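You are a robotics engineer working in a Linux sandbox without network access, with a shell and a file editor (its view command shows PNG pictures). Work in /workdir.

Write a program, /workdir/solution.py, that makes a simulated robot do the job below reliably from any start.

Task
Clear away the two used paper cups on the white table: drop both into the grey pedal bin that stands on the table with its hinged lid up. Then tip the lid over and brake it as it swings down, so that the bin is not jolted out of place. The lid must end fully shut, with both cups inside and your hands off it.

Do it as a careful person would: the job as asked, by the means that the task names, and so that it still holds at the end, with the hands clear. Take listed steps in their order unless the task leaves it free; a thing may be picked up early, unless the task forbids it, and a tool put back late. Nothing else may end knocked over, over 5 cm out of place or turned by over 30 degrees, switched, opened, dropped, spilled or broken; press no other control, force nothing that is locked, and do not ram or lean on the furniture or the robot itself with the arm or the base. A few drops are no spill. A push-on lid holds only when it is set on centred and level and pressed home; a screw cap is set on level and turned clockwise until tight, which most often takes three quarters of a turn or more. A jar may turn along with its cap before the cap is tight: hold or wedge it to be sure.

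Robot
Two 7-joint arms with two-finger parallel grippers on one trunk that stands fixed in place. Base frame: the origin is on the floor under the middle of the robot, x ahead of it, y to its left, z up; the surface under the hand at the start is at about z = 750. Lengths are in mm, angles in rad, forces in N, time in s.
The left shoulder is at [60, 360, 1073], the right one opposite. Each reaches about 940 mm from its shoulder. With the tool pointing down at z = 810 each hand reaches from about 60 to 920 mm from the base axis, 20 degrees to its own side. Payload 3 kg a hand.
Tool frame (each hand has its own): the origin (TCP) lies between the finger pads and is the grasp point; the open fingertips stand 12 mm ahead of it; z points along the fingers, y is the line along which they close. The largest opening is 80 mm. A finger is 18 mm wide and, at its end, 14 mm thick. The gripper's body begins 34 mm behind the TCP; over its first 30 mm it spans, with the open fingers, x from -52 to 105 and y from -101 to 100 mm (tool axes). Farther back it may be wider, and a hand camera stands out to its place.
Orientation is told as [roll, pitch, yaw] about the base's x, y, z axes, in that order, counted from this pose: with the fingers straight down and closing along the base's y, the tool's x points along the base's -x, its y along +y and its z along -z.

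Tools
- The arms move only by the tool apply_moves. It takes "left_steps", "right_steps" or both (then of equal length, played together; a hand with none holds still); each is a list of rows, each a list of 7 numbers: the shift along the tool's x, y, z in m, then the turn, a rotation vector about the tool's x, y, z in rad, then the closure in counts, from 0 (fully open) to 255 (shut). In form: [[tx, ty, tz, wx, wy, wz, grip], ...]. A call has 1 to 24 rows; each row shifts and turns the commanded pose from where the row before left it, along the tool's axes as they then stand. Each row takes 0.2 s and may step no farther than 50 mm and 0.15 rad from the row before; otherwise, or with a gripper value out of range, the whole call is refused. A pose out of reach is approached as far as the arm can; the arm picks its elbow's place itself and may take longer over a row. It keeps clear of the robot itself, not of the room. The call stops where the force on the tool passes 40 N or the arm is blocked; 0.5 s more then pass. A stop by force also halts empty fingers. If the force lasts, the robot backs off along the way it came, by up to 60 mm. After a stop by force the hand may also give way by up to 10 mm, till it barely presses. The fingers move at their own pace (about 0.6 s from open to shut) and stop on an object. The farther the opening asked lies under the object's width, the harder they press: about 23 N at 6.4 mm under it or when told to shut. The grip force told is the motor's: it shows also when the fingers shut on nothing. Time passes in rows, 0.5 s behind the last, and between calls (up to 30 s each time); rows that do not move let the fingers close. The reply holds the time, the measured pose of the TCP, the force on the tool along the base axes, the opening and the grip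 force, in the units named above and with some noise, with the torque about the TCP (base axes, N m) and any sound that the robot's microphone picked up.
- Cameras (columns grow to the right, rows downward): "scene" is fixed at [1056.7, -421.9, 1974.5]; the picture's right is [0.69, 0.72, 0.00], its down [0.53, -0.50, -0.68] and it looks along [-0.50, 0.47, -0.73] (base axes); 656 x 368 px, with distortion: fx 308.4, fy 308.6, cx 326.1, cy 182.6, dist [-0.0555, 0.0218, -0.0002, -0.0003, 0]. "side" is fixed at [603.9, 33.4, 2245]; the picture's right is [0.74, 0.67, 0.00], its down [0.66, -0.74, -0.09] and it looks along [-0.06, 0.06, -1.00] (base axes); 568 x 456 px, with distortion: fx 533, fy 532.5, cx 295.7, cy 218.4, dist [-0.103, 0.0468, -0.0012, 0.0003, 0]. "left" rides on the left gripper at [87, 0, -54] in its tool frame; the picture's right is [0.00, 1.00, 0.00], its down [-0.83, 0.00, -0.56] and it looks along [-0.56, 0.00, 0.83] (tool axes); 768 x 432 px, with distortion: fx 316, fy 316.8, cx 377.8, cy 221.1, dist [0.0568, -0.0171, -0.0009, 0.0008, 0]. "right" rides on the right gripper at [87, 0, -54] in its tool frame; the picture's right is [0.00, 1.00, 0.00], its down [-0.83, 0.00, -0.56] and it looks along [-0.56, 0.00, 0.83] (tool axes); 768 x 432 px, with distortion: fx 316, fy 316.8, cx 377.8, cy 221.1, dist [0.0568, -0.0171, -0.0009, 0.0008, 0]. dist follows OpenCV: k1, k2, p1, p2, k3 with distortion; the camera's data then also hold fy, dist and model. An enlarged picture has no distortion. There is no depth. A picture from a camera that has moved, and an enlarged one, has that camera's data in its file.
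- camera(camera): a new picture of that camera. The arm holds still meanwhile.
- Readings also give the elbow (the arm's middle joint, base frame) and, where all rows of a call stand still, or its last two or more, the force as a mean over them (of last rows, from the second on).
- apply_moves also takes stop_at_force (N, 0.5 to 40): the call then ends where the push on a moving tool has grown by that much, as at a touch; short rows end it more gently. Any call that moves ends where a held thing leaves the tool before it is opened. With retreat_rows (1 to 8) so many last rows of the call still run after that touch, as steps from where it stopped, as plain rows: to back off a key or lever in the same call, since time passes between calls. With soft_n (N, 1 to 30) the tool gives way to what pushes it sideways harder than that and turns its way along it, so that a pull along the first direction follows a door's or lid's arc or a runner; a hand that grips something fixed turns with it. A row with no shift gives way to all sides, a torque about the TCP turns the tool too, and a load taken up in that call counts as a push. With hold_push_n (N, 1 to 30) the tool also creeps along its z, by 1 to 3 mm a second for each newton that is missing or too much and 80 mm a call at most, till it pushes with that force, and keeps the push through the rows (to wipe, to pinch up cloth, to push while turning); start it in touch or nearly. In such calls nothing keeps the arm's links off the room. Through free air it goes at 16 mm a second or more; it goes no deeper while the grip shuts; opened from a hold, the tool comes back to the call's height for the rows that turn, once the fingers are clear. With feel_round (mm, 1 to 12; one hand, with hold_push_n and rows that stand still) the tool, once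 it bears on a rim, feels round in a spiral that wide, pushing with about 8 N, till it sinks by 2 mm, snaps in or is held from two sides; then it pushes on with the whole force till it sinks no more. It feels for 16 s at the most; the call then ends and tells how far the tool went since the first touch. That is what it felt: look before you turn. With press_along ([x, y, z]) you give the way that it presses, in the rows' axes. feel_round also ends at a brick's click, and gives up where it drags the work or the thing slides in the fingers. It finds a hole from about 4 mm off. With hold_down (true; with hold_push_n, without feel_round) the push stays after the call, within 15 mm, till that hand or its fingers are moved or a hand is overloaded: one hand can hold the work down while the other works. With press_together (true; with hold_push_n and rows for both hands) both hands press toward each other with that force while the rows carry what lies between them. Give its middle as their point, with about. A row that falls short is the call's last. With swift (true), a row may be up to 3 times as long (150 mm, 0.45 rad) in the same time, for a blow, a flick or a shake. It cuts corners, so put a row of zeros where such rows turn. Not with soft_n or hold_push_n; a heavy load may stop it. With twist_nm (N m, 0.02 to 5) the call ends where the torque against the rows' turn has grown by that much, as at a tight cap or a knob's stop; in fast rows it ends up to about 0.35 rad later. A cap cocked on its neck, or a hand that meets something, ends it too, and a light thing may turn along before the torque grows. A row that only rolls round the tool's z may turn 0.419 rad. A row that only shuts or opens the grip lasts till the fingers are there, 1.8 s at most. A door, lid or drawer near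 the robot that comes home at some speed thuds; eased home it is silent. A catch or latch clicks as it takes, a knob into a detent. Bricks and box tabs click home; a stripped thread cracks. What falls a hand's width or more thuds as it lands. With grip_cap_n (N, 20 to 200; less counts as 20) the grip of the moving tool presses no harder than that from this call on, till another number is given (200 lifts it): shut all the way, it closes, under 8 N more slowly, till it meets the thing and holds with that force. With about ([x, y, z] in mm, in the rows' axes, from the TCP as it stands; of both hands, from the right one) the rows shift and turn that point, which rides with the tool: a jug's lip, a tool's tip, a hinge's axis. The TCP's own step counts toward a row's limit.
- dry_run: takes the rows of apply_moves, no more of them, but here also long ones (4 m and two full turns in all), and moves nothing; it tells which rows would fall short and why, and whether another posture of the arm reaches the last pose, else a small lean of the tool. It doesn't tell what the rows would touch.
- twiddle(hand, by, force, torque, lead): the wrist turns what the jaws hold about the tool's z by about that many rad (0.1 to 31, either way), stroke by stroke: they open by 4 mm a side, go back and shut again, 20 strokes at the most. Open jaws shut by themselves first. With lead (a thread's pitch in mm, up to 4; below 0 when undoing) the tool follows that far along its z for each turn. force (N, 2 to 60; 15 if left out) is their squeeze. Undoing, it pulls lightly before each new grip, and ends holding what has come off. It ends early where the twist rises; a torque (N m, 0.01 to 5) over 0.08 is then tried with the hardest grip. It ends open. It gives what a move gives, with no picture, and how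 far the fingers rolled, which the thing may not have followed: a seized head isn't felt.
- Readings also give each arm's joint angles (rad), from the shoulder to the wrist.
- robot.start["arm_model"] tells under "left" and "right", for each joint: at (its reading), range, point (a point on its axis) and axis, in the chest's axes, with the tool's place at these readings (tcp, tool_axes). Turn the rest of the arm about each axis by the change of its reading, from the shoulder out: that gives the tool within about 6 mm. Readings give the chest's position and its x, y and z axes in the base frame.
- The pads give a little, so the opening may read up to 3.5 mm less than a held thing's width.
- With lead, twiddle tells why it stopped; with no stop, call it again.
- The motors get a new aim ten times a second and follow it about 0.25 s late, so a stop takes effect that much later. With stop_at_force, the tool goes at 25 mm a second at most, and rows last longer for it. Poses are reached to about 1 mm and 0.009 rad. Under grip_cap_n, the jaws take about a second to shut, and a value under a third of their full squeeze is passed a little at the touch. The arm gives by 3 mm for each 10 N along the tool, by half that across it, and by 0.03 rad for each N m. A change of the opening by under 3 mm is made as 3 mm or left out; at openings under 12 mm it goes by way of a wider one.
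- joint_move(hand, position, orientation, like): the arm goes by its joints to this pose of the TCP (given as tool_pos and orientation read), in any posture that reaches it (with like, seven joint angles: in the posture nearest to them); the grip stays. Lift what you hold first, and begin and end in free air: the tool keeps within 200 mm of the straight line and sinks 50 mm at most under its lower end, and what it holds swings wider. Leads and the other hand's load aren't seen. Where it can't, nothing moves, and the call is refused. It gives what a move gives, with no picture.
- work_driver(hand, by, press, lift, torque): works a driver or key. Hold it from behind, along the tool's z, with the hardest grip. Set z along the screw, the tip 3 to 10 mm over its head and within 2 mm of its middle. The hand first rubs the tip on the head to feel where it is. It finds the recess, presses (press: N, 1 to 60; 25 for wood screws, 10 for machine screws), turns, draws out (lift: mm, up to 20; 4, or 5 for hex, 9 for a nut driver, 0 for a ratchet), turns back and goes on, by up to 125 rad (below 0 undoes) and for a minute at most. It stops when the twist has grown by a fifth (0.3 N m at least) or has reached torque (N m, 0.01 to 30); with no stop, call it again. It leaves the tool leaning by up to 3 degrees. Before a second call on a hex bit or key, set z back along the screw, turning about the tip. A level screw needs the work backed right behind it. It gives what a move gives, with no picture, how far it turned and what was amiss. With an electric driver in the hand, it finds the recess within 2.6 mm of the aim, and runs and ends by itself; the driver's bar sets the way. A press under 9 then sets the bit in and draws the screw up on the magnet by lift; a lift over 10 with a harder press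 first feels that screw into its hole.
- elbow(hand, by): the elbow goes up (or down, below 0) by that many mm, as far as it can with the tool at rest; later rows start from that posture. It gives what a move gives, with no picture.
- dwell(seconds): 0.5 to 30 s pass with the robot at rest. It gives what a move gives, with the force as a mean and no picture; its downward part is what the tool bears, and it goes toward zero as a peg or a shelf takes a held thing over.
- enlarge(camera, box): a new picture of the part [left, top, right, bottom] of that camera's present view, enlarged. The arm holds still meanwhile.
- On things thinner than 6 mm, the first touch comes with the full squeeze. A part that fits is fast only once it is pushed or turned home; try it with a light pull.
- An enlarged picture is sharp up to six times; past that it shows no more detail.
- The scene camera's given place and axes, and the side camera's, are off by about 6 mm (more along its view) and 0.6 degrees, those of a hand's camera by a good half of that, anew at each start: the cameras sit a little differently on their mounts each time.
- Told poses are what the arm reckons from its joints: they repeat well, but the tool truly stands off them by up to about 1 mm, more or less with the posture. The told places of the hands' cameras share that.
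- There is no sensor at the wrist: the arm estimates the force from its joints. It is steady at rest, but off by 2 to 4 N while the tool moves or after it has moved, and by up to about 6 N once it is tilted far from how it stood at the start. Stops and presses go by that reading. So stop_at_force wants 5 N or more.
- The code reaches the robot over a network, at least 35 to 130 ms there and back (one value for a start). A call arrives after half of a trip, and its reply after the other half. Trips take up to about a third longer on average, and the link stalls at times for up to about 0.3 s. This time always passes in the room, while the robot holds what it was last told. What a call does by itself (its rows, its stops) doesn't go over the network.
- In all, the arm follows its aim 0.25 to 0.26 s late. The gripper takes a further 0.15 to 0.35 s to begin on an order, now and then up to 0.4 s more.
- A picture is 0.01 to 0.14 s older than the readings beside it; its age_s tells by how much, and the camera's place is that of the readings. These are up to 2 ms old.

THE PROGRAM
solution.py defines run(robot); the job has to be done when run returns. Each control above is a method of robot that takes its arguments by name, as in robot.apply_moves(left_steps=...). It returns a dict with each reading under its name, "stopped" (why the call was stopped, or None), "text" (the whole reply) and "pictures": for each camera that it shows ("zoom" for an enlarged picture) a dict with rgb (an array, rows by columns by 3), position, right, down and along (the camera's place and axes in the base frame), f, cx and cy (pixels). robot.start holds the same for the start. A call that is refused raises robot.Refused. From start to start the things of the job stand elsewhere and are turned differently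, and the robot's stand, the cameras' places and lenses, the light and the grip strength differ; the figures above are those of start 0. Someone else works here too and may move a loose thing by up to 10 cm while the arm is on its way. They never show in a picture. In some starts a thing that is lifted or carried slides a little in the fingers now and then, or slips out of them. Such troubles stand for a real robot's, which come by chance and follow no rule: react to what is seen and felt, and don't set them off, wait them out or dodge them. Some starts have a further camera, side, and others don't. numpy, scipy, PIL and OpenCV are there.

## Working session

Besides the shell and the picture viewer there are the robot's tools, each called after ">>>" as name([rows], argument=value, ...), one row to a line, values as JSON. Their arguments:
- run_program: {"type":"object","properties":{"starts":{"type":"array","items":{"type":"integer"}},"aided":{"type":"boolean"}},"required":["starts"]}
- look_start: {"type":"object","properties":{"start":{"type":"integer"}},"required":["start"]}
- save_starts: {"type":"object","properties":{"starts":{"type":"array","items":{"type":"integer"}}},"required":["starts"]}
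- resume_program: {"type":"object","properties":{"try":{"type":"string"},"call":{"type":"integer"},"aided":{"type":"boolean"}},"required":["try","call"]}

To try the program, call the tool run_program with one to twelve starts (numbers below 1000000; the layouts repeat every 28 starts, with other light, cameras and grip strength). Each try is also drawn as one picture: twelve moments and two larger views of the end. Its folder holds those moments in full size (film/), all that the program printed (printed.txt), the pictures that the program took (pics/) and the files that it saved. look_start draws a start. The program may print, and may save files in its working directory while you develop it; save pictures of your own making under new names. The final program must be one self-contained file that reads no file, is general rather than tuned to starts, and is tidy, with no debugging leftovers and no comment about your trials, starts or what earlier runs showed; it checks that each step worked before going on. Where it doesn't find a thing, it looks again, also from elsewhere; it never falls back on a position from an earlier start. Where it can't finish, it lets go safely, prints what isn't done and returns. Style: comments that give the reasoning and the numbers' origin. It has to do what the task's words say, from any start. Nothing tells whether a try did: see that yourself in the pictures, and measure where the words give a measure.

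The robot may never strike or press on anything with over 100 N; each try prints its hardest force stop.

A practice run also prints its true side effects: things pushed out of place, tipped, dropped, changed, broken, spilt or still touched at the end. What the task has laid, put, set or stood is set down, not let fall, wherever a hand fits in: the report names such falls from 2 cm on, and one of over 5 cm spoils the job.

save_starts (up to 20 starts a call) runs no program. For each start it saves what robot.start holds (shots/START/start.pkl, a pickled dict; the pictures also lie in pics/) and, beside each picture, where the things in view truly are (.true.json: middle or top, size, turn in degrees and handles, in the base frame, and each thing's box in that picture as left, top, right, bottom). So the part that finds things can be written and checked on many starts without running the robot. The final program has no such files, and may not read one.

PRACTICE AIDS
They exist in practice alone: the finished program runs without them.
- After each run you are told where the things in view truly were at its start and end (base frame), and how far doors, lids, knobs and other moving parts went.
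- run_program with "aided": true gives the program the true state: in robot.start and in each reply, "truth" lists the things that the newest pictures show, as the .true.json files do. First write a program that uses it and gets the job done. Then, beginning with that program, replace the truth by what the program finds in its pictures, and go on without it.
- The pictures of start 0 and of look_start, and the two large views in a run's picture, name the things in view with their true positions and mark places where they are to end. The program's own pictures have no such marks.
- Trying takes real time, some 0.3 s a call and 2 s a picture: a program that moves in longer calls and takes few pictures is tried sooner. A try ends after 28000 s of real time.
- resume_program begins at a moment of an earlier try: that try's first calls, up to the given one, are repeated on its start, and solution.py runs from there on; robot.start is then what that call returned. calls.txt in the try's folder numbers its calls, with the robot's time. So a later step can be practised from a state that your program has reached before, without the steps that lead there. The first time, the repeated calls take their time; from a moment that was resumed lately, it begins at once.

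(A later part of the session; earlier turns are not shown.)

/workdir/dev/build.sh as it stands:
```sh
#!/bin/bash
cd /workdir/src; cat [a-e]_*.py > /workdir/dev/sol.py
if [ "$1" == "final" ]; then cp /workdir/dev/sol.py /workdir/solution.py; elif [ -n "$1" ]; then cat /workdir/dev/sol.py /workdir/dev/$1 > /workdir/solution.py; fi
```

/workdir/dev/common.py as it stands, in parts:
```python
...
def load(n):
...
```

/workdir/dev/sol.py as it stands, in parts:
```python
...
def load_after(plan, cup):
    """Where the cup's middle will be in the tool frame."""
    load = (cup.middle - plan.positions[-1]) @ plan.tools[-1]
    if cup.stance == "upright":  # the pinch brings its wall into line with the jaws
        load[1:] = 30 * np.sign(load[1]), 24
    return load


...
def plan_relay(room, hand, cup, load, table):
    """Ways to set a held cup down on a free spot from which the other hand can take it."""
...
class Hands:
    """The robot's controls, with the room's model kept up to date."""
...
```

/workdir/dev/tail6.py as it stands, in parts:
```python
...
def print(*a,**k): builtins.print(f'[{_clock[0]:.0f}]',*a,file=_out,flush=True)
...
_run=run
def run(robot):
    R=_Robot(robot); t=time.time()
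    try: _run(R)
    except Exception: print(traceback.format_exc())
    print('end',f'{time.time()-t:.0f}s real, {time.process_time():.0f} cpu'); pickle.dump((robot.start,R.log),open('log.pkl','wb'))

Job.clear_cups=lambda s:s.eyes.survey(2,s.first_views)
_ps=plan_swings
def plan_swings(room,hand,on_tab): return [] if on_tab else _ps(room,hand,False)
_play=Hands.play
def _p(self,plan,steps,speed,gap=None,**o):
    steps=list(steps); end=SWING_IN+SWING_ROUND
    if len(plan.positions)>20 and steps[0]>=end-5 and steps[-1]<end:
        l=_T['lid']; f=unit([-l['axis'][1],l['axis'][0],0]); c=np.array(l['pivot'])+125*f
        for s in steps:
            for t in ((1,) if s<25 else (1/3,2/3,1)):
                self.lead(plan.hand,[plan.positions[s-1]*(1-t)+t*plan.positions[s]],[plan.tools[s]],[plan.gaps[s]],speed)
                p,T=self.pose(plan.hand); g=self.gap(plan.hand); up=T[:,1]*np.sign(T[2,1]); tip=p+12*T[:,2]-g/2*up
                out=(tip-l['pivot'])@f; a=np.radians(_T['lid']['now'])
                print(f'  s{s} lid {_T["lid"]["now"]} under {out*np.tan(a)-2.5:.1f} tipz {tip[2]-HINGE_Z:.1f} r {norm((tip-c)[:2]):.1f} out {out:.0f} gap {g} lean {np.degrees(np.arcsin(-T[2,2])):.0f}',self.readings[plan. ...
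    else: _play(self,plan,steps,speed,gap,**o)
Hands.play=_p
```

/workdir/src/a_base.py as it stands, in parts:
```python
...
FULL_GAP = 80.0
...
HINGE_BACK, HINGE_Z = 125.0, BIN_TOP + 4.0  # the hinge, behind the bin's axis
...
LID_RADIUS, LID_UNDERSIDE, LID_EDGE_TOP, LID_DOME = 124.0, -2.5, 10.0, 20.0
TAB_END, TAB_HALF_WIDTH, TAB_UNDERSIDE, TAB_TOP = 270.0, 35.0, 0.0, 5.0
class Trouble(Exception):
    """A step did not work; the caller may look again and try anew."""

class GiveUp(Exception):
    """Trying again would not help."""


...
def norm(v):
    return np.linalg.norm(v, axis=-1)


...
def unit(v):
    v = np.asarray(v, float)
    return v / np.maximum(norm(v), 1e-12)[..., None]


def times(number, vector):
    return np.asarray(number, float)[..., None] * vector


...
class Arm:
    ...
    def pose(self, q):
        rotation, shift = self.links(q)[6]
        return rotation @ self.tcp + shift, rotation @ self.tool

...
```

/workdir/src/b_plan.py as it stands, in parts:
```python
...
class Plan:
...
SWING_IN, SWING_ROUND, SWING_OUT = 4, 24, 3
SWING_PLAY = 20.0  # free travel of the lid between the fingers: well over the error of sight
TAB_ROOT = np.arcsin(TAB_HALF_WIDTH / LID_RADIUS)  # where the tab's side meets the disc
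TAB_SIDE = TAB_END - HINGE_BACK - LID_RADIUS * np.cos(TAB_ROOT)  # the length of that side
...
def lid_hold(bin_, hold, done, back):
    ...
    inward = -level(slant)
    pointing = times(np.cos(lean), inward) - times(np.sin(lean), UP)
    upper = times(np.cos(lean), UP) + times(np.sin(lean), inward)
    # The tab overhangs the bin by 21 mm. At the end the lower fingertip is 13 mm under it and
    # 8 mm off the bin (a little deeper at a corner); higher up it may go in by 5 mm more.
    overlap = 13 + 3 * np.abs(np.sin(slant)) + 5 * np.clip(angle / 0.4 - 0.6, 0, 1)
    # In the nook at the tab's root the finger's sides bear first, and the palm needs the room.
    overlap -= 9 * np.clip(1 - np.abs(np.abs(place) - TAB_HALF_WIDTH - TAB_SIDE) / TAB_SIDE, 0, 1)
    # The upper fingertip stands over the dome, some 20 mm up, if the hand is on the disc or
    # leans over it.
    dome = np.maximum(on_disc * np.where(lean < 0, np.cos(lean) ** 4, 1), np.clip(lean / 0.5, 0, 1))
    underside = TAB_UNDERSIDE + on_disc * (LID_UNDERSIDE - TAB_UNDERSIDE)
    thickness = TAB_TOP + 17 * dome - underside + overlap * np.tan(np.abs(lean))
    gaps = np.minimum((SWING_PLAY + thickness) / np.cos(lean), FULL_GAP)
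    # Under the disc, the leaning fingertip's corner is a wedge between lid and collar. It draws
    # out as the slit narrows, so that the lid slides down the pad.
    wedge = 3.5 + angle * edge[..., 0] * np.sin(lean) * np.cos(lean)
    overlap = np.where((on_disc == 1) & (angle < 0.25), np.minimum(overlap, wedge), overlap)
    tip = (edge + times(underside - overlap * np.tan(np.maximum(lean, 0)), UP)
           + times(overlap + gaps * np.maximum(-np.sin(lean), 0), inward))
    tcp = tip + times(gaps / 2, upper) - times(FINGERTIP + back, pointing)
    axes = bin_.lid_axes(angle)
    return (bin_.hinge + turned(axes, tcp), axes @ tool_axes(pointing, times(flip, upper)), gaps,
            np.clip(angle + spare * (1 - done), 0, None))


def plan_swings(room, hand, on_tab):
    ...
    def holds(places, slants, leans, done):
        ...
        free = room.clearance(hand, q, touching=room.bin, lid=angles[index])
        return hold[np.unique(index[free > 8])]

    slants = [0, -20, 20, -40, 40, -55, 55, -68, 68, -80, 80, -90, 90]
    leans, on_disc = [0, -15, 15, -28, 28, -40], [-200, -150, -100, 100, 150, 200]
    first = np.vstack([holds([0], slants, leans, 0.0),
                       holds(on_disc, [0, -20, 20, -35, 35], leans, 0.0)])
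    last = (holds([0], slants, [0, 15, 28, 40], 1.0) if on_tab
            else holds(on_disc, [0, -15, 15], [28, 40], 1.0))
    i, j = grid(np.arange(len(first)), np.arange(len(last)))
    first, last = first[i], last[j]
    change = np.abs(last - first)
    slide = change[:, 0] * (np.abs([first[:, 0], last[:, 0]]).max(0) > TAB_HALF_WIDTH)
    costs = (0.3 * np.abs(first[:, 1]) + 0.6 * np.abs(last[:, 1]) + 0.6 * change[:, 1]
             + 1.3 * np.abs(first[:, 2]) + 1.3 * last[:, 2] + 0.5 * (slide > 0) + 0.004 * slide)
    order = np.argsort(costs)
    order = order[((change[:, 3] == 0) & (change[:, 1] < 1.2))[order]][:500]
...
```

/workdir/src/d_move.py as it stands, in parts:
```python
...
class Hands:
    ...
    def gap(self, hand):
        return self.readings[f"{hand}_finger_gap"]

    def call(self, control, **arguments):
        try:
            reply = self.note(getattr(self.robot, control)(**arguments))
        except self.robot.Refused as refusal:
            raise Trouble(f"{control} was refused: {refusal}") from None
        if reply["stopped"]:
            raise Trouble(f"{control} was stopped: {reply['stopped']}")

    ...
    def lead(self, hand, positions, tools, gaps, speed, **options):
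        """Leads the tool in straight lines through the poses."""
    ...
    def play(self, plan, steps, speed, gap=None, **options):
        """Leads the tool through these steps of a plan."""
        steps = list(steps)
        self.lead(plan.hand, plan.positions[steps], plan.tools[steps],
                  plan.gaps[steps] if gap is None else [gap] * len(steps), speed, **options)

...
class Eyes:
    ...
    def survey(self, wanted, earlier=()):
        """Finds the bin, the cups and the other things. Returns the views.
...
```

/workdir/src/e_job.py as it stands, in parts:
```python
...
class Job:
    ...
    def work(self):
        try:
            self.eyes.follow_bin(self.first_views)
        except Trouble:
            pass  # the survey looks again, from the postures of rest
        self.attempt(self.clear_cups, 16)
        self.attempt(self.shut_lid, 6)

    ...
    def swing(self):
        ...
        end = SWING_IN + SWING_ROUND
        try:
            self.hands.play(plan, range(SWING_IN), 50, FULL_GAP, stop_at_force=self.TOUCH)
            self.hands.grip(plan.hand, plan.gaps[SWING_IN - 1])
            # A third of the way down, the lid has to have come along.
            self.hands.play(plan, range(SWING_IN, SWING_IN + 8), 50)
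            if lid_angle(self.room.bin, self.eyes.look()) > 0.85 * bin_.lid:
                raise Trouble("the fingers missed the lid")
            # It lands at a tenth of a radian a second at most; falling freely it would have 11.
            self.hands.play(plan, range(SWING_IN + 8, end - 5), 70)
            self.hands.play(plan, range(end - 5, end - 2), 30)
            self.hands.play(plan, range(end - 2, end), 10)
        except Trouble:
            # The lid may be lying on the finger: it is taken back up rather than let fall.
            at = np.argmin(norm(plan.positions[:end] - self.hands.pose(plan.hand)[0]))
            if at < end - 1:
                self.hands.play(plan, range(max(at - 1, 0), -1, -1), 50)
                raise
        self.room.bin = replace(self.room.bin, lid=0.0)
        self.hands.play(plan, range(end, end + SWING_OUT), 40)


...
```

```bash
cd /workdir && ls runs | tail -30; for d in runs/019_start* runs/020_start*; do echo == $d; grep -v "^\[[0-9]*\] *fresh\|bin True" $d/out.txt | cut -c1-170 | tail -22; done
```

```text
016_start20
016_start21
016_start22
016_start23
016_start24
016_start25
016_start26
017_start14
017_start15
017_start21
017_start27
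017_start28
017_start29
017_start38
017_start43
017_start44
017_start45
017_start49
017_start77
018_start21
018_start49
018_start5
019_start21
019_start49
019_start5
020_start11
020_start2
020_start5
021_start11
021_start5
== runs/019_start21
[0] bin False err front -1.3 side -3.1 head -0.6
[6] survey 2 ['upr(471,511) s0.89 e3', 'upr(436,194) s0.88 e5'] 14s
[6] lid 94 true 94.0
[29]   at left [ 644.  409. 1272.] cost 3.2 lean 61 0s
[38] lid 58 true 58.1
[44]   s23 lid 11.4 under 25.4 tipz 18.2 r 110.3 out 139 gap 59.7 lean 32 [-0.2, 0.3, -1.2] [777.0, 522.0, 1099.0]
[44]   s24 lid 7.4 under 15.8 tipz 10.2 r 113.3 out 141 gap 59.7 lean 31 [-0.5, 0.8, -1.9] [777.0, 522.0, 1099.0]
[45]   s25 lid 5.8 under 11.8 tipz 8.3 r 115.9 out 141 gap 59.7 lean 30 [0.6, 0.1, -2.6] [777.0, 522.0, 1099.0]
[46]   s25 lid 5.0 under 9.9 tipz 6.7 r 116.6 out 141 gap 59.7 lean 29 [-0.4, -0.7, 0.3] [777.0, 522.0, 1099.0]
[47]   s25 lid 3.4 under 6.0 tipz 3.2 r 118.3 out 143 gap 59.7 lean 30 [0.2, -2.1, 1.0] [777.0, 522.0, 1099.0]
[48]   s26 lid 2.2 under 3.0 tipz 1.5 r 119.9 out 143 gap 59.4 lean 28 [0.1, -1.9, 3.0] [777.0, 522.0, 1099.0]
[49]   s26 lid 1.5 under 1.2 tipz 0.2 r 120.4 out 143 gap 59.1 lean 28 [-0.4, -2.6, 6.7] [777.0, 522.0, 1099.0]
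[50]     apply_moves thud None [[804.0, 339.0, 1122.1], [268.6, -402.4, 1537.7]]
[50]   s26 lid -0.0 under -2.5 tipz -8.9 r 122.4 out 144 gap 59.7 lean 28 [-1.3, -5.3, -0.5] [777.0, 522.0, 1099.0]
[51]   s27 lid -0.0 under -2.5 tipz -7.3 r 122.4 out 143 gap 59.7 lean 26 [-0.8, -3.3, -0.1] [777.0, 522.0, 1099.0]
[53]   s27 lid -0.0 under -2.5 tipz -8.4 r 123.1 out 145 gap 59.7 lean 26 [-0.1, -1.2, -0.6] [777.0, 522.0, 1099.0]
[54]   s27 lid -0.0 under -2.5 tipz -12.1 r 126.0 out 145 gap 59.7 lean 26 [0.4, -0.1, -1.1] [777.0, 522.0, 1099.0]
[64] lid 0 true -0.0
[64] end 80s real, 21 cpu
== runs/019_start49
[0] bin False err front -4.4 side -1.5 head -0.2
[5] survey 2 ['upr(440,195) s0.90 e2', 'upr(471,512) s0.89 e4'] 15s
[5] lid 94 true 94.0
[28]   at left [ 643.  410. 1272.] cost 3.2 lean 61 0s
[37] lid 58 true 58.2
[41]   s23 lid 11.5 under 25.4 tipz 18.1 r 110.4 out 137 gap 58.5 lean 32 [-0.8, 0.0, -1.1] [777.0, 522.0, 1099.0]
[42]   s24 lid 8.2 under 17.4 tipz 11.5 r 112.9 out 138 gap 58.5 lean 31 [0.1, 1.1, -3.9] [777.0, 522.0, 1099.0]
[43]   s25 lid 6.2 under 12.5 tipz 8.5 r 115.0 out 138 gap 58.4 lean 29 [-1.8, 0.4, -2.6] [777.0, 522.0, 1099.0]
[45]   s25 lid 4.8 under 9.3 tipz 6.0 r 117.0 out 140 gap 60.8 lean 30 [-3.1, 0.2, -0.1] [777.0, 522.0, 1099.0]
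[45]   s25 lid 3.5 under 6.1 tipz 3.3 r 118.4 out 141 gap 60.8 lean 30 [-1.9, 0.7, 0.8] [777.0, 522.0, 1099.0]
[46]   s26 lid 2.0 under 2.4 tipz 0.9 r 120.3 out 141 gap 60.8 lean 28 [-2.5, -2.0, 3.1] [777.0, 522.0, 1099.0]
[47]   s26 lid 1.7 under 1.7 tipz 0.4 r 120.6 out 141 gap 60.2 lean 28 [-2.8, -1.8, 6.3] [777.0, 522.0, 1099.0]
[48]     apply_moves thud None [[802.3, 340.3, 1122.4], [267.5, -402.3, 1538.6]]
[48]   s26 lid -0.0 under -2.5 tipz -9.2 r 122.6 out 142 gap 61.2 lean 28 [-4.2, -2.6, -0.3] [777.0, 522.0, 1099.0]
[49]   s27 lid -0.0 under -2.5 tipz -8.6 r 122.6 out 141 gap 61.0 lean 26 [-4.3, -1.6, -1.2] [777.0, 522.0, 1099.0]
[50]   s27 lid -0.0 under -2.5 tipz -9.4 r 122.9 out 142 gap 61.0 lean 26 [-0.3, 0.1, -1.6] [777.0, 522.0, 1099.0]
[51]   s27 lid -0.0 under -2.5 tipz -12.6 r 124.9 out 144 gap 60.9 lean 26 [0.5, 1.4, 0.4] [777.0, 522.0, 1099.0]
[61] lid 0 true -0.0
[61] end 79s real, 22 cpu
== runs/019_start5
[0] bin False err front -4.0 side -1.5 head -0.1
[8] survey 2 ['upr(252,259) s0.91 e6', 'upr(415,-162) s0.90 e5'] 11s
[8] lid 94 true 94.0
[30]   at left [ 444.  256. 1374.] cost 2.3 lean 34 0s
[40] lid 62 true 60.5
[48]   s23 lid 13.0 under 46.3 tipz 39.1 r 106.2 out 212 gap 60.5 lean 39 [1.2, 1.5, 1.9] [552.0, 241.0, 1099.0]
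[49]   s24 lid 8.9 under 30.9 tipz 23.5 r 107.9 out 213 gap 60.5 lean 35 [0.1, -0.1, 1.2] [552.0, 241.0, 1099.0]
[50]   s25 lid 7.7 under 26.3 tipz 19.1 r 107.4 out 213 gap 60.5 lean 33 [-1.8, 0.2, 2.1] [552.0, 241.0, 1099.0]
[50]   s25 lid 6.4 under 21.5 tipz 14.9 r 108.6 out 214 gap 60.5 lean 32 [-1.3, 0.4, 2.3] [552.0, 241.0, 1099.0]
[51]   s25 lid 5.0 under 16.4 tipz 10.4 r 111.2 out 216 gap 60.5 lean 32 [-0.6, 0.3, 3.1] [552.0, 241.0, 1099.0]
[52]   s26 lid 4.2 under 13.5 tipz 8.8 r 112.7 out 218 gap 59.9 lean 29 [1.5, 0.6, 5.4] [552.0, 241.0, 1099.0]
[54]   s26 lid 4.2 under 13.5 tipz 8.8 r 112.7 out 218 gap 58.8 lean 29 [4.4, 4.1, 16.5] [552.0, 241.0, 1099.0]
[57] Setback: the arm fell short.
[58]     apply_moves thud None [[490.4, -23.8, 1181.3], [268.7, -401.7, 1538.6]]
[66] lid 0 true -0.0
[66] end 79s real, 20 cpu
== runs/020_start11
[0] bin False err front 0.6 side -2.5 head 0.1
[8] survey 2 ['upr(676,-218) s0.89 e2', 'upr(287,30) s0.89 e4'] 18s
[8] lid 94 true 94.0
[36]   at left [ 570.  200. 1424.] cost 1.2 lean 20 0s
[45] {'name': 'pedal bin lid', 'centre': [597.0, 164.0, 1226.0], 'handles': [[586.0, 140.0, 1360.0]], 'moves': 'turns', 'axis': [-0.91, 0.41, 0.0], 'pivot': [596.0, 163.0
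[49] {'name': 'pedal bin lid', 'centre': [597.0, 164.0, 1226.0], 'handles': [[586.0, 140.0, 1360.0]], 'moves': 'turns', 'axis': [-0.91, 0.41, 0.0], 'pivot': [596.0, 163.0
[49] Not done: 2 cup(s) not in the bin, lid not shut; test.
[55] end 72s real, 27 cpu
== runs/020_start2
[0] bin False err front 1.9 side -2.3 head -0.0
[8] survey 2 ['upr(396,-226) s0.89 e1', 'upr(357,190) s0.88 e1'] 19s
[8] lid 94 true 94.0
[34]   at right [ 519. -138. 1401.] cost 1.5 lean 55 0s
[42] {'name': 'pedal bin lid', 'centre': [603.0, -131.0, 1226.0], 'handles': [[608.0, -105.0, 1360.0]], 'moves': 'turns', 'axis': [0.99, -0.16, 0.0], 'pivot': [604.0, -12
[46] {'name': 'pedal bin lid', 'centre': [603.0, -131.0, 1226.0], 'handles': [[608.0, -105.0, 1360.0]], 'moves': 'turns', 'axis': [0.99, -0.16, 0.0], 'pivot': [604.0, -12
[46] Not done: 2 cup(s) not in the bin, lid not shut; test.
[52] end 70s real, 24 cpu
== runs/020_start5
[0] bin False err front -4.0 side -1.5 head -0.1
[7] survey 2 ['upr(252,259) s0.91 e6', 'upr(417,-162) s0.89 e4'] 14s
[7] lid 94 true 94.0
[31]   at left [ 475.  256. 1413.] cost 1.1 lean 40 0s
[39] {'name': 'pedal bin lid', 'centre': [552.0, 243.0, 1226.0], 'handles': [[555.0, 218.0, 1360.0]], 'moves': 'turns', 'axis': [-0.99, -0.14, 0.0], 'pivot': [552.0, 241.
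[43] {'name': 'pedal bin lid', 'centre': [552.0, 243.0, 1226.0], 'handles': [[555.0, 218.0, 1360.0]], 'moves': 'turns', 'axis': [-0.99, -0.14, 0.0], 'pivot': [552.0, 241.
[43] Not done: 2 cup(s) not in the bin, lid not shut; test.
[49] end 64s real, 22 cpu
```

```bash
cd /workdir && python - <<'E'
import re
p='src/b_plan.py'; s=open(p).read()
old=s[s.index("    # The upper fingertip stands over the dome"):s.index("    tip = (edge + times(underside")]
new='''    # The disc has no overhang: under it, only the fingertip's corner stays in to the end.
    overlap = np.minimum(overlap, np.where(on_disc == 1, SWING_WEDGE + 40 * (angle - 0.15).clip(0),
                                           np.inf))
    # The upper fingertip stands over the dome, some 20 mm up, if the hand is on the disc or
    # leans over it.
    dome = np.maximum(on_disc * np.where(lean < 0, np.cos(lean) ** 4, 1), np.clip(lean / 0.5, 0, 1))
    underside = TAB_UNDERSIDE + on_disc * (LID_UNDERSIDE - TAB_UNDERSIDE)
    thickness = TAB_TOP + 17 * dome - underside + overlap * np.tan(np.abs(lean))
    gaps = np.minimum((SWING_PLAY + thickness) / np.cos(lean), FULL_GAP)
'''
s=s.replace(old,new)
s=s.replace("holds(on_disc, [0, -15, 15], [28, 40], 1.0))","holds(on_disc, [0], [45], 1.0))")
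s=s.replace("TAB_ROOT = np.arcsin","SWING_WEDGE = 6.0  # this far in, the collar's edge meets the middle of a fingertip leaning 45 degrees\nTAB_ROOT = np.arcsin")
open(p,'w').write(s)

p='src/d_move.py'; s=open(p).read()
s=s.replace('''            raise Trouble(f"{control} was stopped: {reply['stopped']}")''','''            raise Stopped(f"{control} was stopped: {reply['stopped']}")''')
open(p,'w').write(s)
p='src/a_base.py'; s=open(p).read()
s=s.replace('''class GiveUp(Exception):''','''class Stopped(Trouble):
    """A motion ended early, as at a touch."""


class GiveUp(Exception):''')
open(p,'w').write(s)

p='src/e_job.py'; s=open(p).read()
old=s[s.index("            # It lands at a tenth"):s.index("        except Trouble:\n            # The lid may be lying")]
new='''            self.hands.play(plan, range(SWING_IN + 8, end - 5), 70)
            self.hands.play(plan, range(end - 5, end - 3), 30)
            if on_tab:
                # It lands at under a tenth of a radian a second; falling freely it would have 11.
                self.hands.play(plan, range(end - 3, end), 12)
            else:
                self.wedge_out(plan, range(end - 3, end))
'''
s=s.replace(old,new)
s=s.replace('''

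def run(robot):''','''
    def wedge_out(self, plan, steps):
        """Lets the lid down by the disc's edge, under which no finger fits in the end.

        The fingertip's corner is a wedge: the lid lies on the pad, and the end face is set on
        the collar. As that face slides off the collar, the lid slides down the pad and is home.
        """
        try:
            self.hands.play(plan, steps, 5, stop_at_force=5.0)
        except Stopped:
            position, tool = self.hands.pose(plan.hand)
            down = -tool[:, 1] * np.sign(tool[2, 1])
            # The face is 14 mm long.
            self.hands.lead(plan.hand, [position + 16 * down], [tool], plan.gaps[-1:], 5)


def run(robot):''')
open(p,'w').write(s)

s=open('dev/tail5.py').read()
open('dev/tail6.py','w').write(s+'''
Job.clear_cups=lambda s:s.eyes.survey(2,s.first_views)
_ps=plan_swings
def plan_swings(room,hand,on_tab): return [] if on_tab else _ps(room,hand,False)
def _rep(self,hand,tag):
    l=_T['lid']; f=unit([-l['axis'][1],l['axis'][0],0]); c=np.array(l['pivot'])+125*f
    p,T=self.pose(hand); g=self.gap(hand); up=T[:,1]*np.sign(T[2,1]); tip=p+12*T[:,2]-g/2*up
    out=(tip-l['pivot'])@f; a=np.radians(_T['lid']['now'])
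    print(f'  {tag} lid {_T["lid"]["now"]} under {out*np.tan(a)-2.5:.1f} tipz {tip[2]-HINGE_Z:.1f} r {norm((tip-c)[:2]):.1f} out {out:.0f} gap {g} lean {np.degrees(np.arcsin(-T[2,2])):.0f}',self.readings[hand+'_wrist_force'],_T['lid']['pivot'])
def _wo(self,plan,steps):
    _rep(self.hands,plan.hand,'before')
    try:
        self.hands.play(plan, steps, 5, stop_at_force=5.0)
    except Stopped:
        _rep(self.hands,plan.hand,'touch')
        position, tool = self.hands.pose(plan.hand)
        down = -tool[:, 1] * np.sign(tool[2, 1])
        for k in range(2,17,2):
            self.hands.lead(plan.hand, [position + k * down], [tool], plan.gaps[-1:], 5)
            _rep(self.hands,plan.hand,f'slide {k}')
Job.wedge_out=_wo
''')
E
cat dev/t18.py; dev/build.sh tail6.py; cd dev; time python t18.py
```

```text
from common import *
from sol import *
import time
for n in range(28):
    s,t=load(n); room=Room(s); room.bin=b=true_bin(t)
    for h in HANDS: room.joints[h]=Job.PARKED
    out=[]
    for tab in (True,False):
      for h in HANDS:
        P=plan_swings(room,h,tab); out.append(f'{P[0].cost:.1f}' if P else '-')
    print(n,' '.join(out),end=' | ',flush=True)
0 - 3.7 4.5 4.5 | 1 4.5 3.8 4.1 4.2 | 2 1.7 1.5 3.9 4.0 | 3 2.4 - 3.9 - | 4 - 3.7 - 4.0 | 5 1.1 3.3 3.4 4.7 | 6 - 1.3 4.5 3.6 | 7 - 4.4 - 4.1 | 8 - 3.3 - 3.9 | 9 - 2.2 4.6 3.8 | 10 - 2.1 - 3.8 | 11 1.2 3.9 3.5 5.0 | 12 3.5 - 3.9 5.3 | 13 - 3.8 4.7 4.2 | 14 1.1 6.1 3.6 5.7 | 15 1.8 - 3.9 - | 16 6.9 4.1 5.7 4.2 | 17 - 3.0 - 3.9 | 18 6.0 1.6 5.3 3.9 | 19 3.6 1.5 4.4 3.5 | 20 2.3 - 3.7 4.6 | 21 - - 4.6 - | 22 1.6 3.6 3.9 4.2 | 23 2.3 1.5 3.8 4.0 | 24 5.1 1.7 4.4 3.9 | 25 4.1 - 4.2 - | 26 6.0 1.2 5.2 3.5 | 27 - 2.3 - 4.0 | 
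real	2m28.191s
user	2m10.620s
sys	0m15.677s
```

>>> run_program(starts=[21,49,5], aided=true)

```text
start 21: the program ran to its end; ended at 69 s after 46 calls; force stops 0; side effects: none; picture: runs/022_start21/film.png
truly, at the start (base frame, mm): paper cup middle [441.0, 193.0, 793.0], turned -28.0 degrees; bin top [869.0, 438.0, 774.0], turned 48.0 degrees; paper cup middle [473.0, 509.0, 793.0], turned -96.0 degrees; pedal bin lid middle [760.0, 538.0, 1224.0], turned to 94.0 degrees (shut 0.0, open 94.0)
truly, at the end (base frame, mm): paper cup middle [441.0, 193.0, 793.0], turned -28.0 degrees; paper cup middle [473.0, 509.0, 793.0], turned -96.0 degrees; pedal bin lid middle [870.0, 437.0, 1113.0], turned to -0.0 degrees (shut 0.0, open 94.0)
truly, parts that move: pedal bin lid turns from 0 (shut) to 94 (open) degrees: 94 at the start, -0 to 94 on the way, -0 at the end; pedal turns from 0 (shut) to 6 (open) degrees: -0 at the start, -0 to -0 on the way, -0 at the end

start 49: the program ran to its end; ended at 68 s after 45 calls; force stops 0; side effects: none; picture: runs/022_start49/film.png
truly, at the start (base frame, mm): paper cup middle [441.0, 193.0, 793.0], turned -28.0 degrees; paper cup middle [473.0, 509.0, 793.0], turned -96.0 degrees; pedal bin lid middle [760.0, 538.0, 1224.0], turned to 94.0 degrees (shut 0.0, open 94.0)
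truly, at the end (base frame, mm): paper cup middle [441.0, 193.0, 793.0], turned -28.0 degrees; paper cup middle [473.0, 509.0, 793.0], turned -96.0 degrees; pedal bin lid middle [870.0, 437.0, 1113.0], turned to -0.0 degrees (shut 0.0, open 94.0)
truly, parts that move: pedal bin lid turns from 0 (shut) to 94 (open) degrees: 94 at the start, -0 to 94 on the way, -0 at the end; pedal turns from 0 (shut) to 6 (open) degrees: -0 at the start, -0 to -0 on the way, -0 at the end

start 5: the program ran to its end; ended at 74 s after 48 calls; force stops 0; side effects: none; picture: runs/022_start5/film.png
truly, at the start (base frame, mm): paper cup middle [418.0, -166.0, 793.0], turned 160.0 degrees; bin top [570.0, 117.0, 774.0], turned 8.0 degrees; paper cup middle [253.0, 253.0, 793.0], turned 97.0 degrees; pedal bin lid middle [549.0, 263.0, 1224.0], turned to 94.0 degrees (shut 0.0, open 94.0)
truly, at the end (base frame, mm): paper cup middle [418.0, -166.0, 793.0], turned 160.0 degrees; paper cup middle [253.0, 253.0, 793.0], turned 97.0 degrees; pedal bin lid middle [570.0, 116.0, 1113.0], turned to -0.0 degrees (shut 0.0, open 94.0)
truly, parts that move: pedal bin lid turns from 0 (shut) to 94 (open) degrees: 94 at the start, -0 to 94 on the way, -0 at the end; pedal turns from 0 (shut) to 6 (open) degrees: -0 at the start, -0 to -0 on the way, -0 at the end
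```

```bash
cd /workdir && for d in runs/022_start*; do echo == $d; grep -v "^\[[0-9]*\] *fresh" $d/out.txt | cut -c1-170 | tail -18; done
```

```text
== runs/022_start21
[6] lid 94 true 94.0
[6] bin True err front -1.1 side -1.2 head -0.5
[29]   at left [ 644.  409. 1272.] cost 4.6 lean 61 0s
[29] bin True err front 1.6 side -0.0 head -0.5
[38] lid 58 true 57.4
[44]   before lid 6.4 under 13.7 tipz 10.8 r 118.8 out 144 gap 71.6 lean 46 [-0.1, -0.3, -2.0] [777.0, 522.0, 1099.0]
[48]     apply_moves None stopped in row 19 (left hand): the force on the tool changed by as much as was asked; the commanded pose now lies on the row's line, as far alon
[48]   touch lid -0.0 under -2.5 tipz -3.2 r 120.7 out 145 gap 71.6 lean 45 [-0.8, -1.7, -0.2] [777.0, 522.0, 1099.0]
[50]   slide 2 lid -0.0 under -2.5 tipz -4.5 r 120.5 out 144 gap 71.3 lean 45 [0.6, -0.5, -0.2] [777.0, 522.0, 1099.0]
[51]   slide 4 lid -0.0 under -2.5 tipz -6.1 r 123.4 out 146 gap 71.3 lean 46 [0.9, -0.7, -0.3] [777.0, 522.0, 1099.0]
[52]   slide 6 lid -0.0 under -2.5 tipz -6.8 r 125.1 out 146 gap 71.3 lean 45 [0.3, -0.8, -0.7] [777.0, 522.0, 1099.0]
[53]   slide 8 lid -0.0 under -2.5 tipz -8.7 r 126.4 out 146 gap 71.3 lean 46 [0.4, -1.1, -1.0] [777.0, 522.0, 1099.0]
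[54]   slide 10 lid -0.0 under -2.5 tipz -10.6 r 127.5 out 145 gap 71.3 lean 45 [1.5, 0.3, -0.8] [777.0, 522.0, 1099.0]
[56]   slide 12 lid -0.0 under -2.5 tipz -12.1 r 129.2 out 147 gap 71.3 lean 45 [0.7, -0.2, -0.7] [777.0, 522.0, 1099.0]
[56]   slide 14 lid -0.0 under -2.5 tipz -12.6 r 130.5 out 147 gap 71.3 lean 45 [0.2, 0.2, -1.0] [777.0, 522.0, 1099.0]
[58]   slide 16 lid -0.0 under -2.5 tipz -13.8 r 131.7 out 147 gap 71.3 lean 45 [0.5, 0.0, -0.4] [777.0, 522.0, 1099.0]
[68] lid 0 true -0.0
[68] end 88s real, 21 cpu
== runs/022_start49
[6] lid 94 true 94.0
[6] bin True err front -2.5 side -1.5 head -0.4
[31]   at left [ 643.  409. 1272.] cost 4.6 lean 61 0s
[31] bin True err front -0.1 side -0.5 head -0.4
[39] lid 60 true 58.1
[44]   before lid 6.5 under 13.7 tipz 10.7 r 118.5 out 143 gap 71.7 lean 46 [0.1, -0.1, -2.4] [777.0, 522.0, 1099.0]
[48]     apply_moves thud stopped in row 17 (left hand): the force on the tool changed by as much as was asked; the commanded pose now lies on the row's line, as far alon
[48]   touch lid 0.6 under -1.0 tipz -2.4 r 120.2 out 144 gap 71.8 lean 45 [-1.7, -2.0, -3.3] [777.0, 522.0, 1099.0]
[49]   slide 2 lid 0.3 under -1.7 tipz -3.2 r 120.4 out 144 gap 71.5 lean 45 [-2.8, -0.9, -0.9] [777.0, 522.0, 1099.0]
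[50]   slide 4 lid -0.0 under -2.5 tipz -5.3 r 122.3 out 144 gap 71.4 lean 45 [0.3, 0.8, -1.7] [777.0, 522.0, 1099.0]
[52]   slide 6 lid -0.0 under -2.5 tipz -6.4 r 124.8 out 145 gap 71.4 lean 45 [1.1, 1.0, -0.9] [777.0, 522.0, 1099.0]
[53]   slide 8 lid -0.0 under -2.5 tipz -8.2 r 126.2 out 145 gap 71.4 lean 45 [-1.1, 1.1, -0.5] [777.0, 522.0, 1099.0]
[54]   slide 10 lid -0.0 under -2.5 tipz -9.9 r 127.5 out 146 gap 71.4 lean 45 [-1.1, 1.5, -0.4] [777.0, 522.0, 1099.0]
[54]   slide 12 lid -0.0 under -2.5 tipz -10.9 r 128.3 out 146 gap 71.4 lean 45 [-1.2, 1.7, 0.2] [777.0, 522.0, 1099.0]
[56]   slide 14 lid -0.0 under -2.5 tipz -11.6 r 129.6 out 145 gap 71.4 lean 46 [-1.5, 0.9, -0.6] [777.0, 522.0, 1099.0]
[57]   slide 16 lid -0.0 under -2.5 tipz -13.8 r 132.3 out 146 gap 71.4 lean 45 [-1.2, 2.9, 1.0] [777.0, 522.0, 1099.0]
[68] lid 0 true -0.0
[68] end 92s real, 24 cpu
== runs/022_start5
[7] lid 94 true 94.0
[7] bin True err front -3.4 side -1.3 head 0.3
[30]   at left [ 444.  256. 1374.] cost 3.4 lean 34 0s
[30] bin True err front -1.3 side -0.9 head 0.2
[40] lid 60 true 60.2
[47]   before lid 9.0 under 32.3 tipz 27.2 r 115.9 out 220 gap 72.5 lean 52 [0.4, 0.9, 2.1] [552.0, 241.0, 1099.0]
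[55]     apply_moves None stopped in row 3 (left hand): the force on the tool changed by as much as was asked; the commanded pose now lies on the row's line, as far along
[55]   touch lid 0.8 under 0.6 tipz -3.0 r 118.7 out 223 gap 72.5 lean 46 [-1.9, -1.0, 4.1] [552.0, 241.0, 1099.0]
[56]   slide 2 lid 0.5 under -0.5 tipz -3.4 r 119.5 out 224 gap 72.5 lean 46 [-0.7, -0.6, 6.1] [552.0, 241.0, 1099.0]
[57]   slide 4 lid -0.0 under -2.5 tipz -7.1 r 120.4 out 224 gap 72.5 lean 46 [0.9, 1.0, 3.3] [552.0, 241.0, 1099.0]
[59]   slide 6 lid -0.0 under -2.5 tipz -6.3 r 123.1 out 227 gap 72.5 lean 46 [0.0, 1.2, 1.9] [552.0, 241.0, 1099.0]
[60]   slide 8 lid -0.0 under -2.5 tipz -8.7 r 124.4 out 227 gap 72.5 lean 46 [1.2, 0.9, 2.1] [552.0, 241.0, 1099.0]
[61]   slide 10 lid -0.0 under -2.5 tipz -10.1 r 125.8 out 229 gap 72.5 lean 46 [0.6, 0.8, 2.0] [552.0, 241.0, 1099.0]
[62]   slide 12 lid -0.0 under -2.5 tipz -11.7 r 127.2 out 230 gap 72.5 lean 46 [0.2, 1.0, 1.4] [552.0, 241.0, 1099.0]
[63]   slide 14 lid -0.0 under -2.5 tipz -12.7 r 129.6 out 232 gap 72.5 lean 46 [-0.6, 1.1, 1.6] [552.0, 241.0, 1099.0]
[64]   slide 16 lid -0.0 under -2.5 tipz -13.8 r 129.6 out 232 gap 72.5 lean 46 [-0.3, 0.5, 1.6] [552.0, 241.0, 1099.0]
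[73] lid 0 true -0.0
[73] end 97s real, 21 cpu
```

```bash
cd /workdir && sed -i 's/^SWING_WEDGE = 6.0 /SWING_WEDGE = 9.0 /' src/b_plan.py && dev/build.sh tail6.py && python - <<'E'
import pickle
s,log=pickle.load(open('/workdir/runs/022_start49/log.pkl','rb'))
for n,k,r in log:
    if r.get('heard'): print(r['text'][:1500])
E
```

```text
clock: 48.2
left_tool_pos: [812.6, 352.3, 1130.3]
left_orientation: [-0.777, 0.03, 2.562]
left_wrist_force: [-1.7, -2.0, -3.3]
left_moment: [-0.08, -0.09, -0.18]
left_finger_gap: 71.8
left_grip_force: 1.4
left_joint angles: [-0.244, 0.494, 0.504, 1.445, -1.07, 1.126, -3.107]
left_elbow: [277.0, 373.1, 1317.0]
right_tool_pos: [269.1, -402.2, 1538.1]
right_orientation: [-0.047, -0.075, 0.355]
right_wrist_force: [-0.1, -0.3, -0.3]
right_moment: [-0.21, -0.1, 0.02]
right_finger_gap: 79.9
right_grip_force: 0.1
right_joint angles: [-0.194, -0.496, -0.002, 1.199, -0.003, 2.351, -0.548]
right_elbow: [-16.1, -344.8, 1390.0]
left joints allow a turn about the tool's z of: [0.524, -5.236]
chest position: [0.2, -0.3, 1073.1]
chest axes: [[1.0, 0.0, -0.0001], [0.0, 1.0, 0.0001], [0.0001, -0.0001, 1.0]]
heard: thud
stopped in row 17 (left hand): the force on the tool changed by as much as was asked; the commanded pose now lies on the row's line, as far along as the tool got
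```

>>> run_program(starts=[21,49,77,5], aided=true)

```text
start 21: the program ran to its end; ended at 67 s after 45 calls; force stops 0; side effects: none; picture: runs/023_start21/film.png
truly, at the start (base frame, mm): paper cup middle [441.0, 193.0, 793.0], turned -28.0 degrees; bin top [869.0, 438.0, 774.0], turned 48.0 degrees; paper cup middle [473.0, 509.0, 793.0], turned -96.0 degrees; pedal bin lid middle [760.0, 538.0, 1224.0], turned to 94.0 degrees (shut 0.0, open 94.0)
truly, at the end (base frame, mm): paper cup middle [441.0, 193.0, 793.0], turned -28.0 degrees; paper cup middle [473.0, 509.0, 793.0], turned -96.0 degrees; pedal bin lid middle [870.0, 437.0, 1113.0], turned to -0.0 degrees (shut 0.0, open 94.0)
truly, parts that move: pedal bin lid turns from 0 (shut) to 94 (open) degrees: 94 at the start, -0 to 94 on the way, -0 at the end; pedal turns from 0 (shut) to 6 (open) degrees: -0 at the start, -0 to -0 on the way, -0 at the end

start 49: the program ran to its end; ended at 61 s after 45 calls; force stops 0; side effects: none; picture: runs/023_start49/film.png
truly, at the start (base frame, mm): paper cup middle [441.0, 193.0, 793.0], turned -28.0 degrees; paper cup middle [473.0, 509.0, 793.0], turned -96.0 degrees; pedal bin lid middle [760.0, 538.0, 1224.0], turned to 94.0 degrees (shut 0.0, open 94.0)
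truly, at the end (base frame, mm): paper cup middle [441.0, 193.0, 793.0], turned -28.0 degrees; paper cup middle [473.0, 509.0, 793.0], turned -96.0 degrees; pedal bin lid middle [870.0, 437.0, 1113.0], turned to -0.0 degrees (shut 0.0, open 94.0)
truly, parts that move: pedal bin lid turns from 0 (shut) to 94 (open) degrees: 94 at the start, -0 to 94 on the way, -0 at the end; pedal turns from 0 (shut) to 6 (open) degrees: -0 at the start, -0 to -0 on the way, -0 at the end

start 77: the program ran to its end; ended at 65 s after 45 calls; force stops 0; side effects: none; picture: runs/023_start77/film.png
truly, at the start (base frame, mm): paper cup middle [441.0, 193.0, 793.0], turned -28.0 degrees; bin top [869.0, 438.0, 774.0], turned 48.0 degrees; paper cup middle [473.0, 509.0, 793.0], turned -96.0 degrees; pedal bin lid middle [760.0, 538.0, 1224.0], turned to 94.0 degrees (shut 0.0, open 94.0)
truly, at the end (base frame, mm): paper cup middle [441.0, 193.0, 793.0], turned -28.0 degrees; paper cup middle [473.0, 509.0, 793.0], turned -96.0 degrees; pedal bin lid middle [870.0, 437.0, 1113.0], turned to -0.0 degrees (shut 0.0, open 94.0)
truly, parts that move: pedal bin lid turns from 0 (shut) to 94 (open) degrees: 94 at the start, -0 to 94 on the way, -0 at the end; pedal turns from 0 (shut) to 6 (open) degrees: -0 at the start, -0 to -0 on the way, -0 at the end

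start 5: the program ran to its end; ended at 71 s after 46 calls; force stops 0; side effects: none; picture: runs/023_start5/film.png
truly, at the start (base frame, mm): paper cup middle [418.0, -166.0, 793.0], turned 160.0 degrees; bin top [570.0, 117.0, 774.0], turned 8.0 degrees; paper cup middle [253.0, 253.0, 793.0], turned 97.0 degrees; pedal bin lid middle [549.0, 263.0, 1224.0], turned to 94.0 degrees (shut 0.0, open 94.0)
truly, at the end (base frame, mm): paper cup middle [418.0, -166.0, 793.0], turned 160.0 degrees; paper cup middle [253.0, 253.0, 793.0], turned 97.0 degrees; pedal bin lid middle [570.0, 116.0, 1113.0], turned to -0.0 degrees (shut 0.0, open 94.0)
truly, parts that move: pedal bin lid turns from 0 (shut) to 94 (open) degrees: 94 at the start, -0 to 94 on the way, -0 at the end; pedal turns from 0 (shut) to 6 (open) degrees: -0 at the start, -0 to -0 on the way, -0 at the end
```

```bash
cd /workdir && for d in runs/023_start*; do echo == $d; grep -v "^\[[0-9]*\] *fresh" $d/out.txt | cut -c1-110 | tail -14 | grep -v "slide 1[246]"; done
```

```text
== runs/023_start21
[37] lid 58 true 57.4
[42]   before lid 5.9 under 12.4 tipz 7.4 r 116.4 out 145 gap 77.9 lean 46 [-1.7, 0.5, -2.1] [777.0, 522.0, 10
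[46]     apply_moves None stopped in row 14 (left hand): the force on the tool changed by as much as was asked
[46]   touch lid 0.8 under -0.5 tipz -2.5 r 119.7 out 146 gap 78.2 lean 46 [-0.1, -1.9, -2.3] [777.0, 522.0, 1
[47]   slide 2 lid 0.4 under -1.5 tipz -3.1 r 120.3 out 145 gap 77.9 lean 46 [1.2, -1.7, -0.4] [777.0, 522.0, 
[48]   slide 4 lid -0.0 under -2.5 tipz -4.9 r 120.9 out 146 gap 77.5 lean 46 [0.7, 1.2, -0.9] [777.0, 522.0, 
[50]   slide 6 lid -0.0 under -2.5 tipz -6.8 r 124.0 out 146 gap 77.5 lean 46 [1.0, 0.9, -0.1] [777.0, 522.0, 
[51]   slide 8 lid -0.0 under -2.5 tipz -8.1 r 125.6 out 147 gap 77.5 lean 46 [0.3, 0.6, 0.5] [777.0, 522.0, 1
[52]   slide 10 lid -0.0 under -2.5 tipz -8.8 r 127.0 out 147 gap 77.5 lean 46 [0.2, 0.8, -0.2] [777.0, 522.0,
[66] lid 0 true -0.0
[66] end 106s real, 20 cpu
== runs/023_start49
[37] lid 60 true 58.0
[42]   before lid 5.4 under 11.0 tipz 8.0 r 119.0 out 143 gap 78.0 lean 46 [-2.5, 0.2, -2.7] [777.0, 522.0, 10
[43]     apply_moves None stopped in row 5 (left hand): the force on the tool changed by as much as was asked;
[43]   touch lid 4.5 under 8.8 tipz 5.5 r 118.3 out 143 gap 75.7 lean 46 [-3.1, -1.5, -2.3] [777.0, 522.0, 109
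[44]   slide 2 lid 4.1 under 7.8 tipz 4.6 r 118.4 out 143 gap 75.6 lean 46 [-1.3, -2.2, -1.8] [777.0, 522.0, 1
[46]   slide 4 lid 2.4 under 3.5 tipz 2.6 r 121.2 out 144 gap 75.5 lean 46 [-1.0, 1.2, -2.6] [777.0, 522.0, 10
[47]   slide 6 lid 1.3 under 0.8 tipz 1.0 r 122.5 out 145 gap 75.5 lean 46 [-2.7, 1.0, -1.2] [777.0, 522.0, 10
[48]   slide 8 lid 0.6 under -1.0 tipz 0.4 r 123.8 out 145 gap 75.5 lean 46 [-2.8, 1.0, -1.1] [777.0, 522.0, 1
[49]   slide 10 lid -0.0 under -2.5 tipz -0.6 r 124.6 out 145 gap 75.3 lean 46 [-2.5, 2.0, 0.2] [777.0, 522.0,
[61] lid 0 true -0.0
[61] end 102s real, 22 cpu
== runs/023_start5
[40] lid 60 true 60.0
[47]   before lid 9.1 under 32.5 tipz 24.4 r 113.8 out 218 gap 76.2 lean 53 [0.7, 1.3, 1.1] [552.0, 241.0, 109
[54]     apply_moves None stopped in row 12 (left hand): the force on the tool changed by as much as was asked
[54]   touch lid 3.1 under 9.4 tipz 1.1 r 114.5 out 219 gap 76.2 lean 47 [-1.9, 0.5, 2.2] [552.0, 241.0, 1099.
[55]   slide 2 lid 3.1 under 9.4 tipz 1.0 r 114.6 out 219 gap 75.9 lean 47 [-0.6, 1.2, 6.0] [552.0, 241.0, 109
[56]   slide 4 lid 1.2 under 2.2 tipz -2.1 r 118.2 out 223 gap 75.9 lean 47 [0.2, 1.3, 4.1] [552.0, 241.0, 109
[57]   slide 6 lid 0.9 under 1.0 tipz -2.9 r 119.0 out 223 gap 76.2 lean 47 [0.5, 0.4, 3.8] [552.0, 241.0, 109
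[58]   slide 8 lid -0.0 under -2.5 tipz -5.7 r 120.0 out 224 gap 76.2 lean 47 [-0.4, -1.7, 1.4] [552.0, 241.0,
[59]   slide 10 lid -0.0 under -2.5 tipz -5.7 r 121.1 out 225 gap 75.9 lean 47 [-0.2, 1.1, 0.8] [552.0, 241.0,
[70] lid 0 true -0.0
[70] end 113s real, 20 cpu
== runs/023_start77
[39] lid 58 true 57.6
[44]   before lid 6.0 under 12.6 tipz 7.5 r 116.0 out 143 gap 78.1 lean 46 [-0.2, -0.8, -1.7] [777.0, 522.0, 1
[46]     apply_moves None stopped in row 7 (left hand): the force on the tool changed by as much as was asked;
[46]   touch lid 4.2 under 8.1 tipz 3.5 r 116.8 out 144 gap 75.6 lean 46 [-1.6, -3.1, -2.0] [777.0, 522.0, 109
[47]   slide 2 lid 3.7 under 6.8 tipz 2.3 r 116.9 out 144 gap 75.6 lean 46 [-1.6, -1.7, -2.1] [777.0, 522.0, 1
[48]   slide 4 lid 2.1 under 2.8 tipz 0.7 r 119.7 out 145 gap 75.6 lean 46 [-1.2, -1.0, -1.6] [777.0, 522.0, 1
[50]   slide 6 lid 0.7 under -0.7 tipz -0.8 r 121.9 out 145 gap 75.6 lean 46 [-1.3, -0.6, -1.2] [777.0, 522.0,
[51]   slide 8 lid 0.4 under -1.5 tipz -1.6 r 121.9 out 145 gap 75.6 lean 46 [-1.5, 0.6, -1.6] [777.0, 522.0, 
[52]   slide 10 lid -0.0 under -2.5 tipz -3.0 r 123.8 out 146 gap 75.2 lean 46 [-0.4, 0.7, -0.3] [777.0, 522.0
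[65] lid 0 true -0.0
[65] end 104s real, 22 cpu
```

```bash
cd /workdir && python - <<'E'
p='src/e_job.py'; s=open(p).read()
old=s[s.index("        try:\n            self.hands.play(plan, steps, 5, stop"):s.index("\n\ndef run(robot):")]
new='''        gap = plan.gaps[steps[0] - 1]  # jaws that move would be taken for a touch
        try:
            self.hands.play(plan, steps, 5, gap, stop_at_force=6.0)
        except Stopped:
            position, tool = self.hands.pose(plan.hand)
            down = -tool[:, 1] * np.sign(tool[2, 1])
            self.hands.lead(plan.hand, [position + 16 * down], [tool], [gap], 5)  # it is 14 long
'''
s=s.replace(old,new)
open(p,'w').write(s)

s=open('dev/tail5.py').read()
# forced relay, forced trouble in mid swing, forced disc ending on odd starts
open('dev/tail8.py','w').write(s+'''
_ch=Job.choose; _n=[0,0]
def _choose(self):
    r=_ch(self); _n[0]+=1
    if r and _n[0]==1:
        cup,plans,_=r; ok=plan_relay(self.room,plans[0].hand,cup,load_after(plans[0],cup),self.eyes.table)
        print('forced relay',len(ok), ok and ok[0].positions[-1].round()); return cup,plans,True
    return r
Job.choose=_choose
_play=Hands.play
def _p(self,plan,steps,speed,gap=None,**o):
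    steps=list(steps)
    if len(plan.positions)>20 and steps[0]==SWING_IN+8 and not _n[1]:
        _n[1]=1; _play(self,plan,steps[:6],speed,gap,**o); print('true lid',_T['lid']['now']); raise Trouble('forced')
    _play(self,plan,steps,speed,gap,**o)
Hands.play=_p
''')
E
dev/build.sh tail8.py
```

```text
(no output)
```

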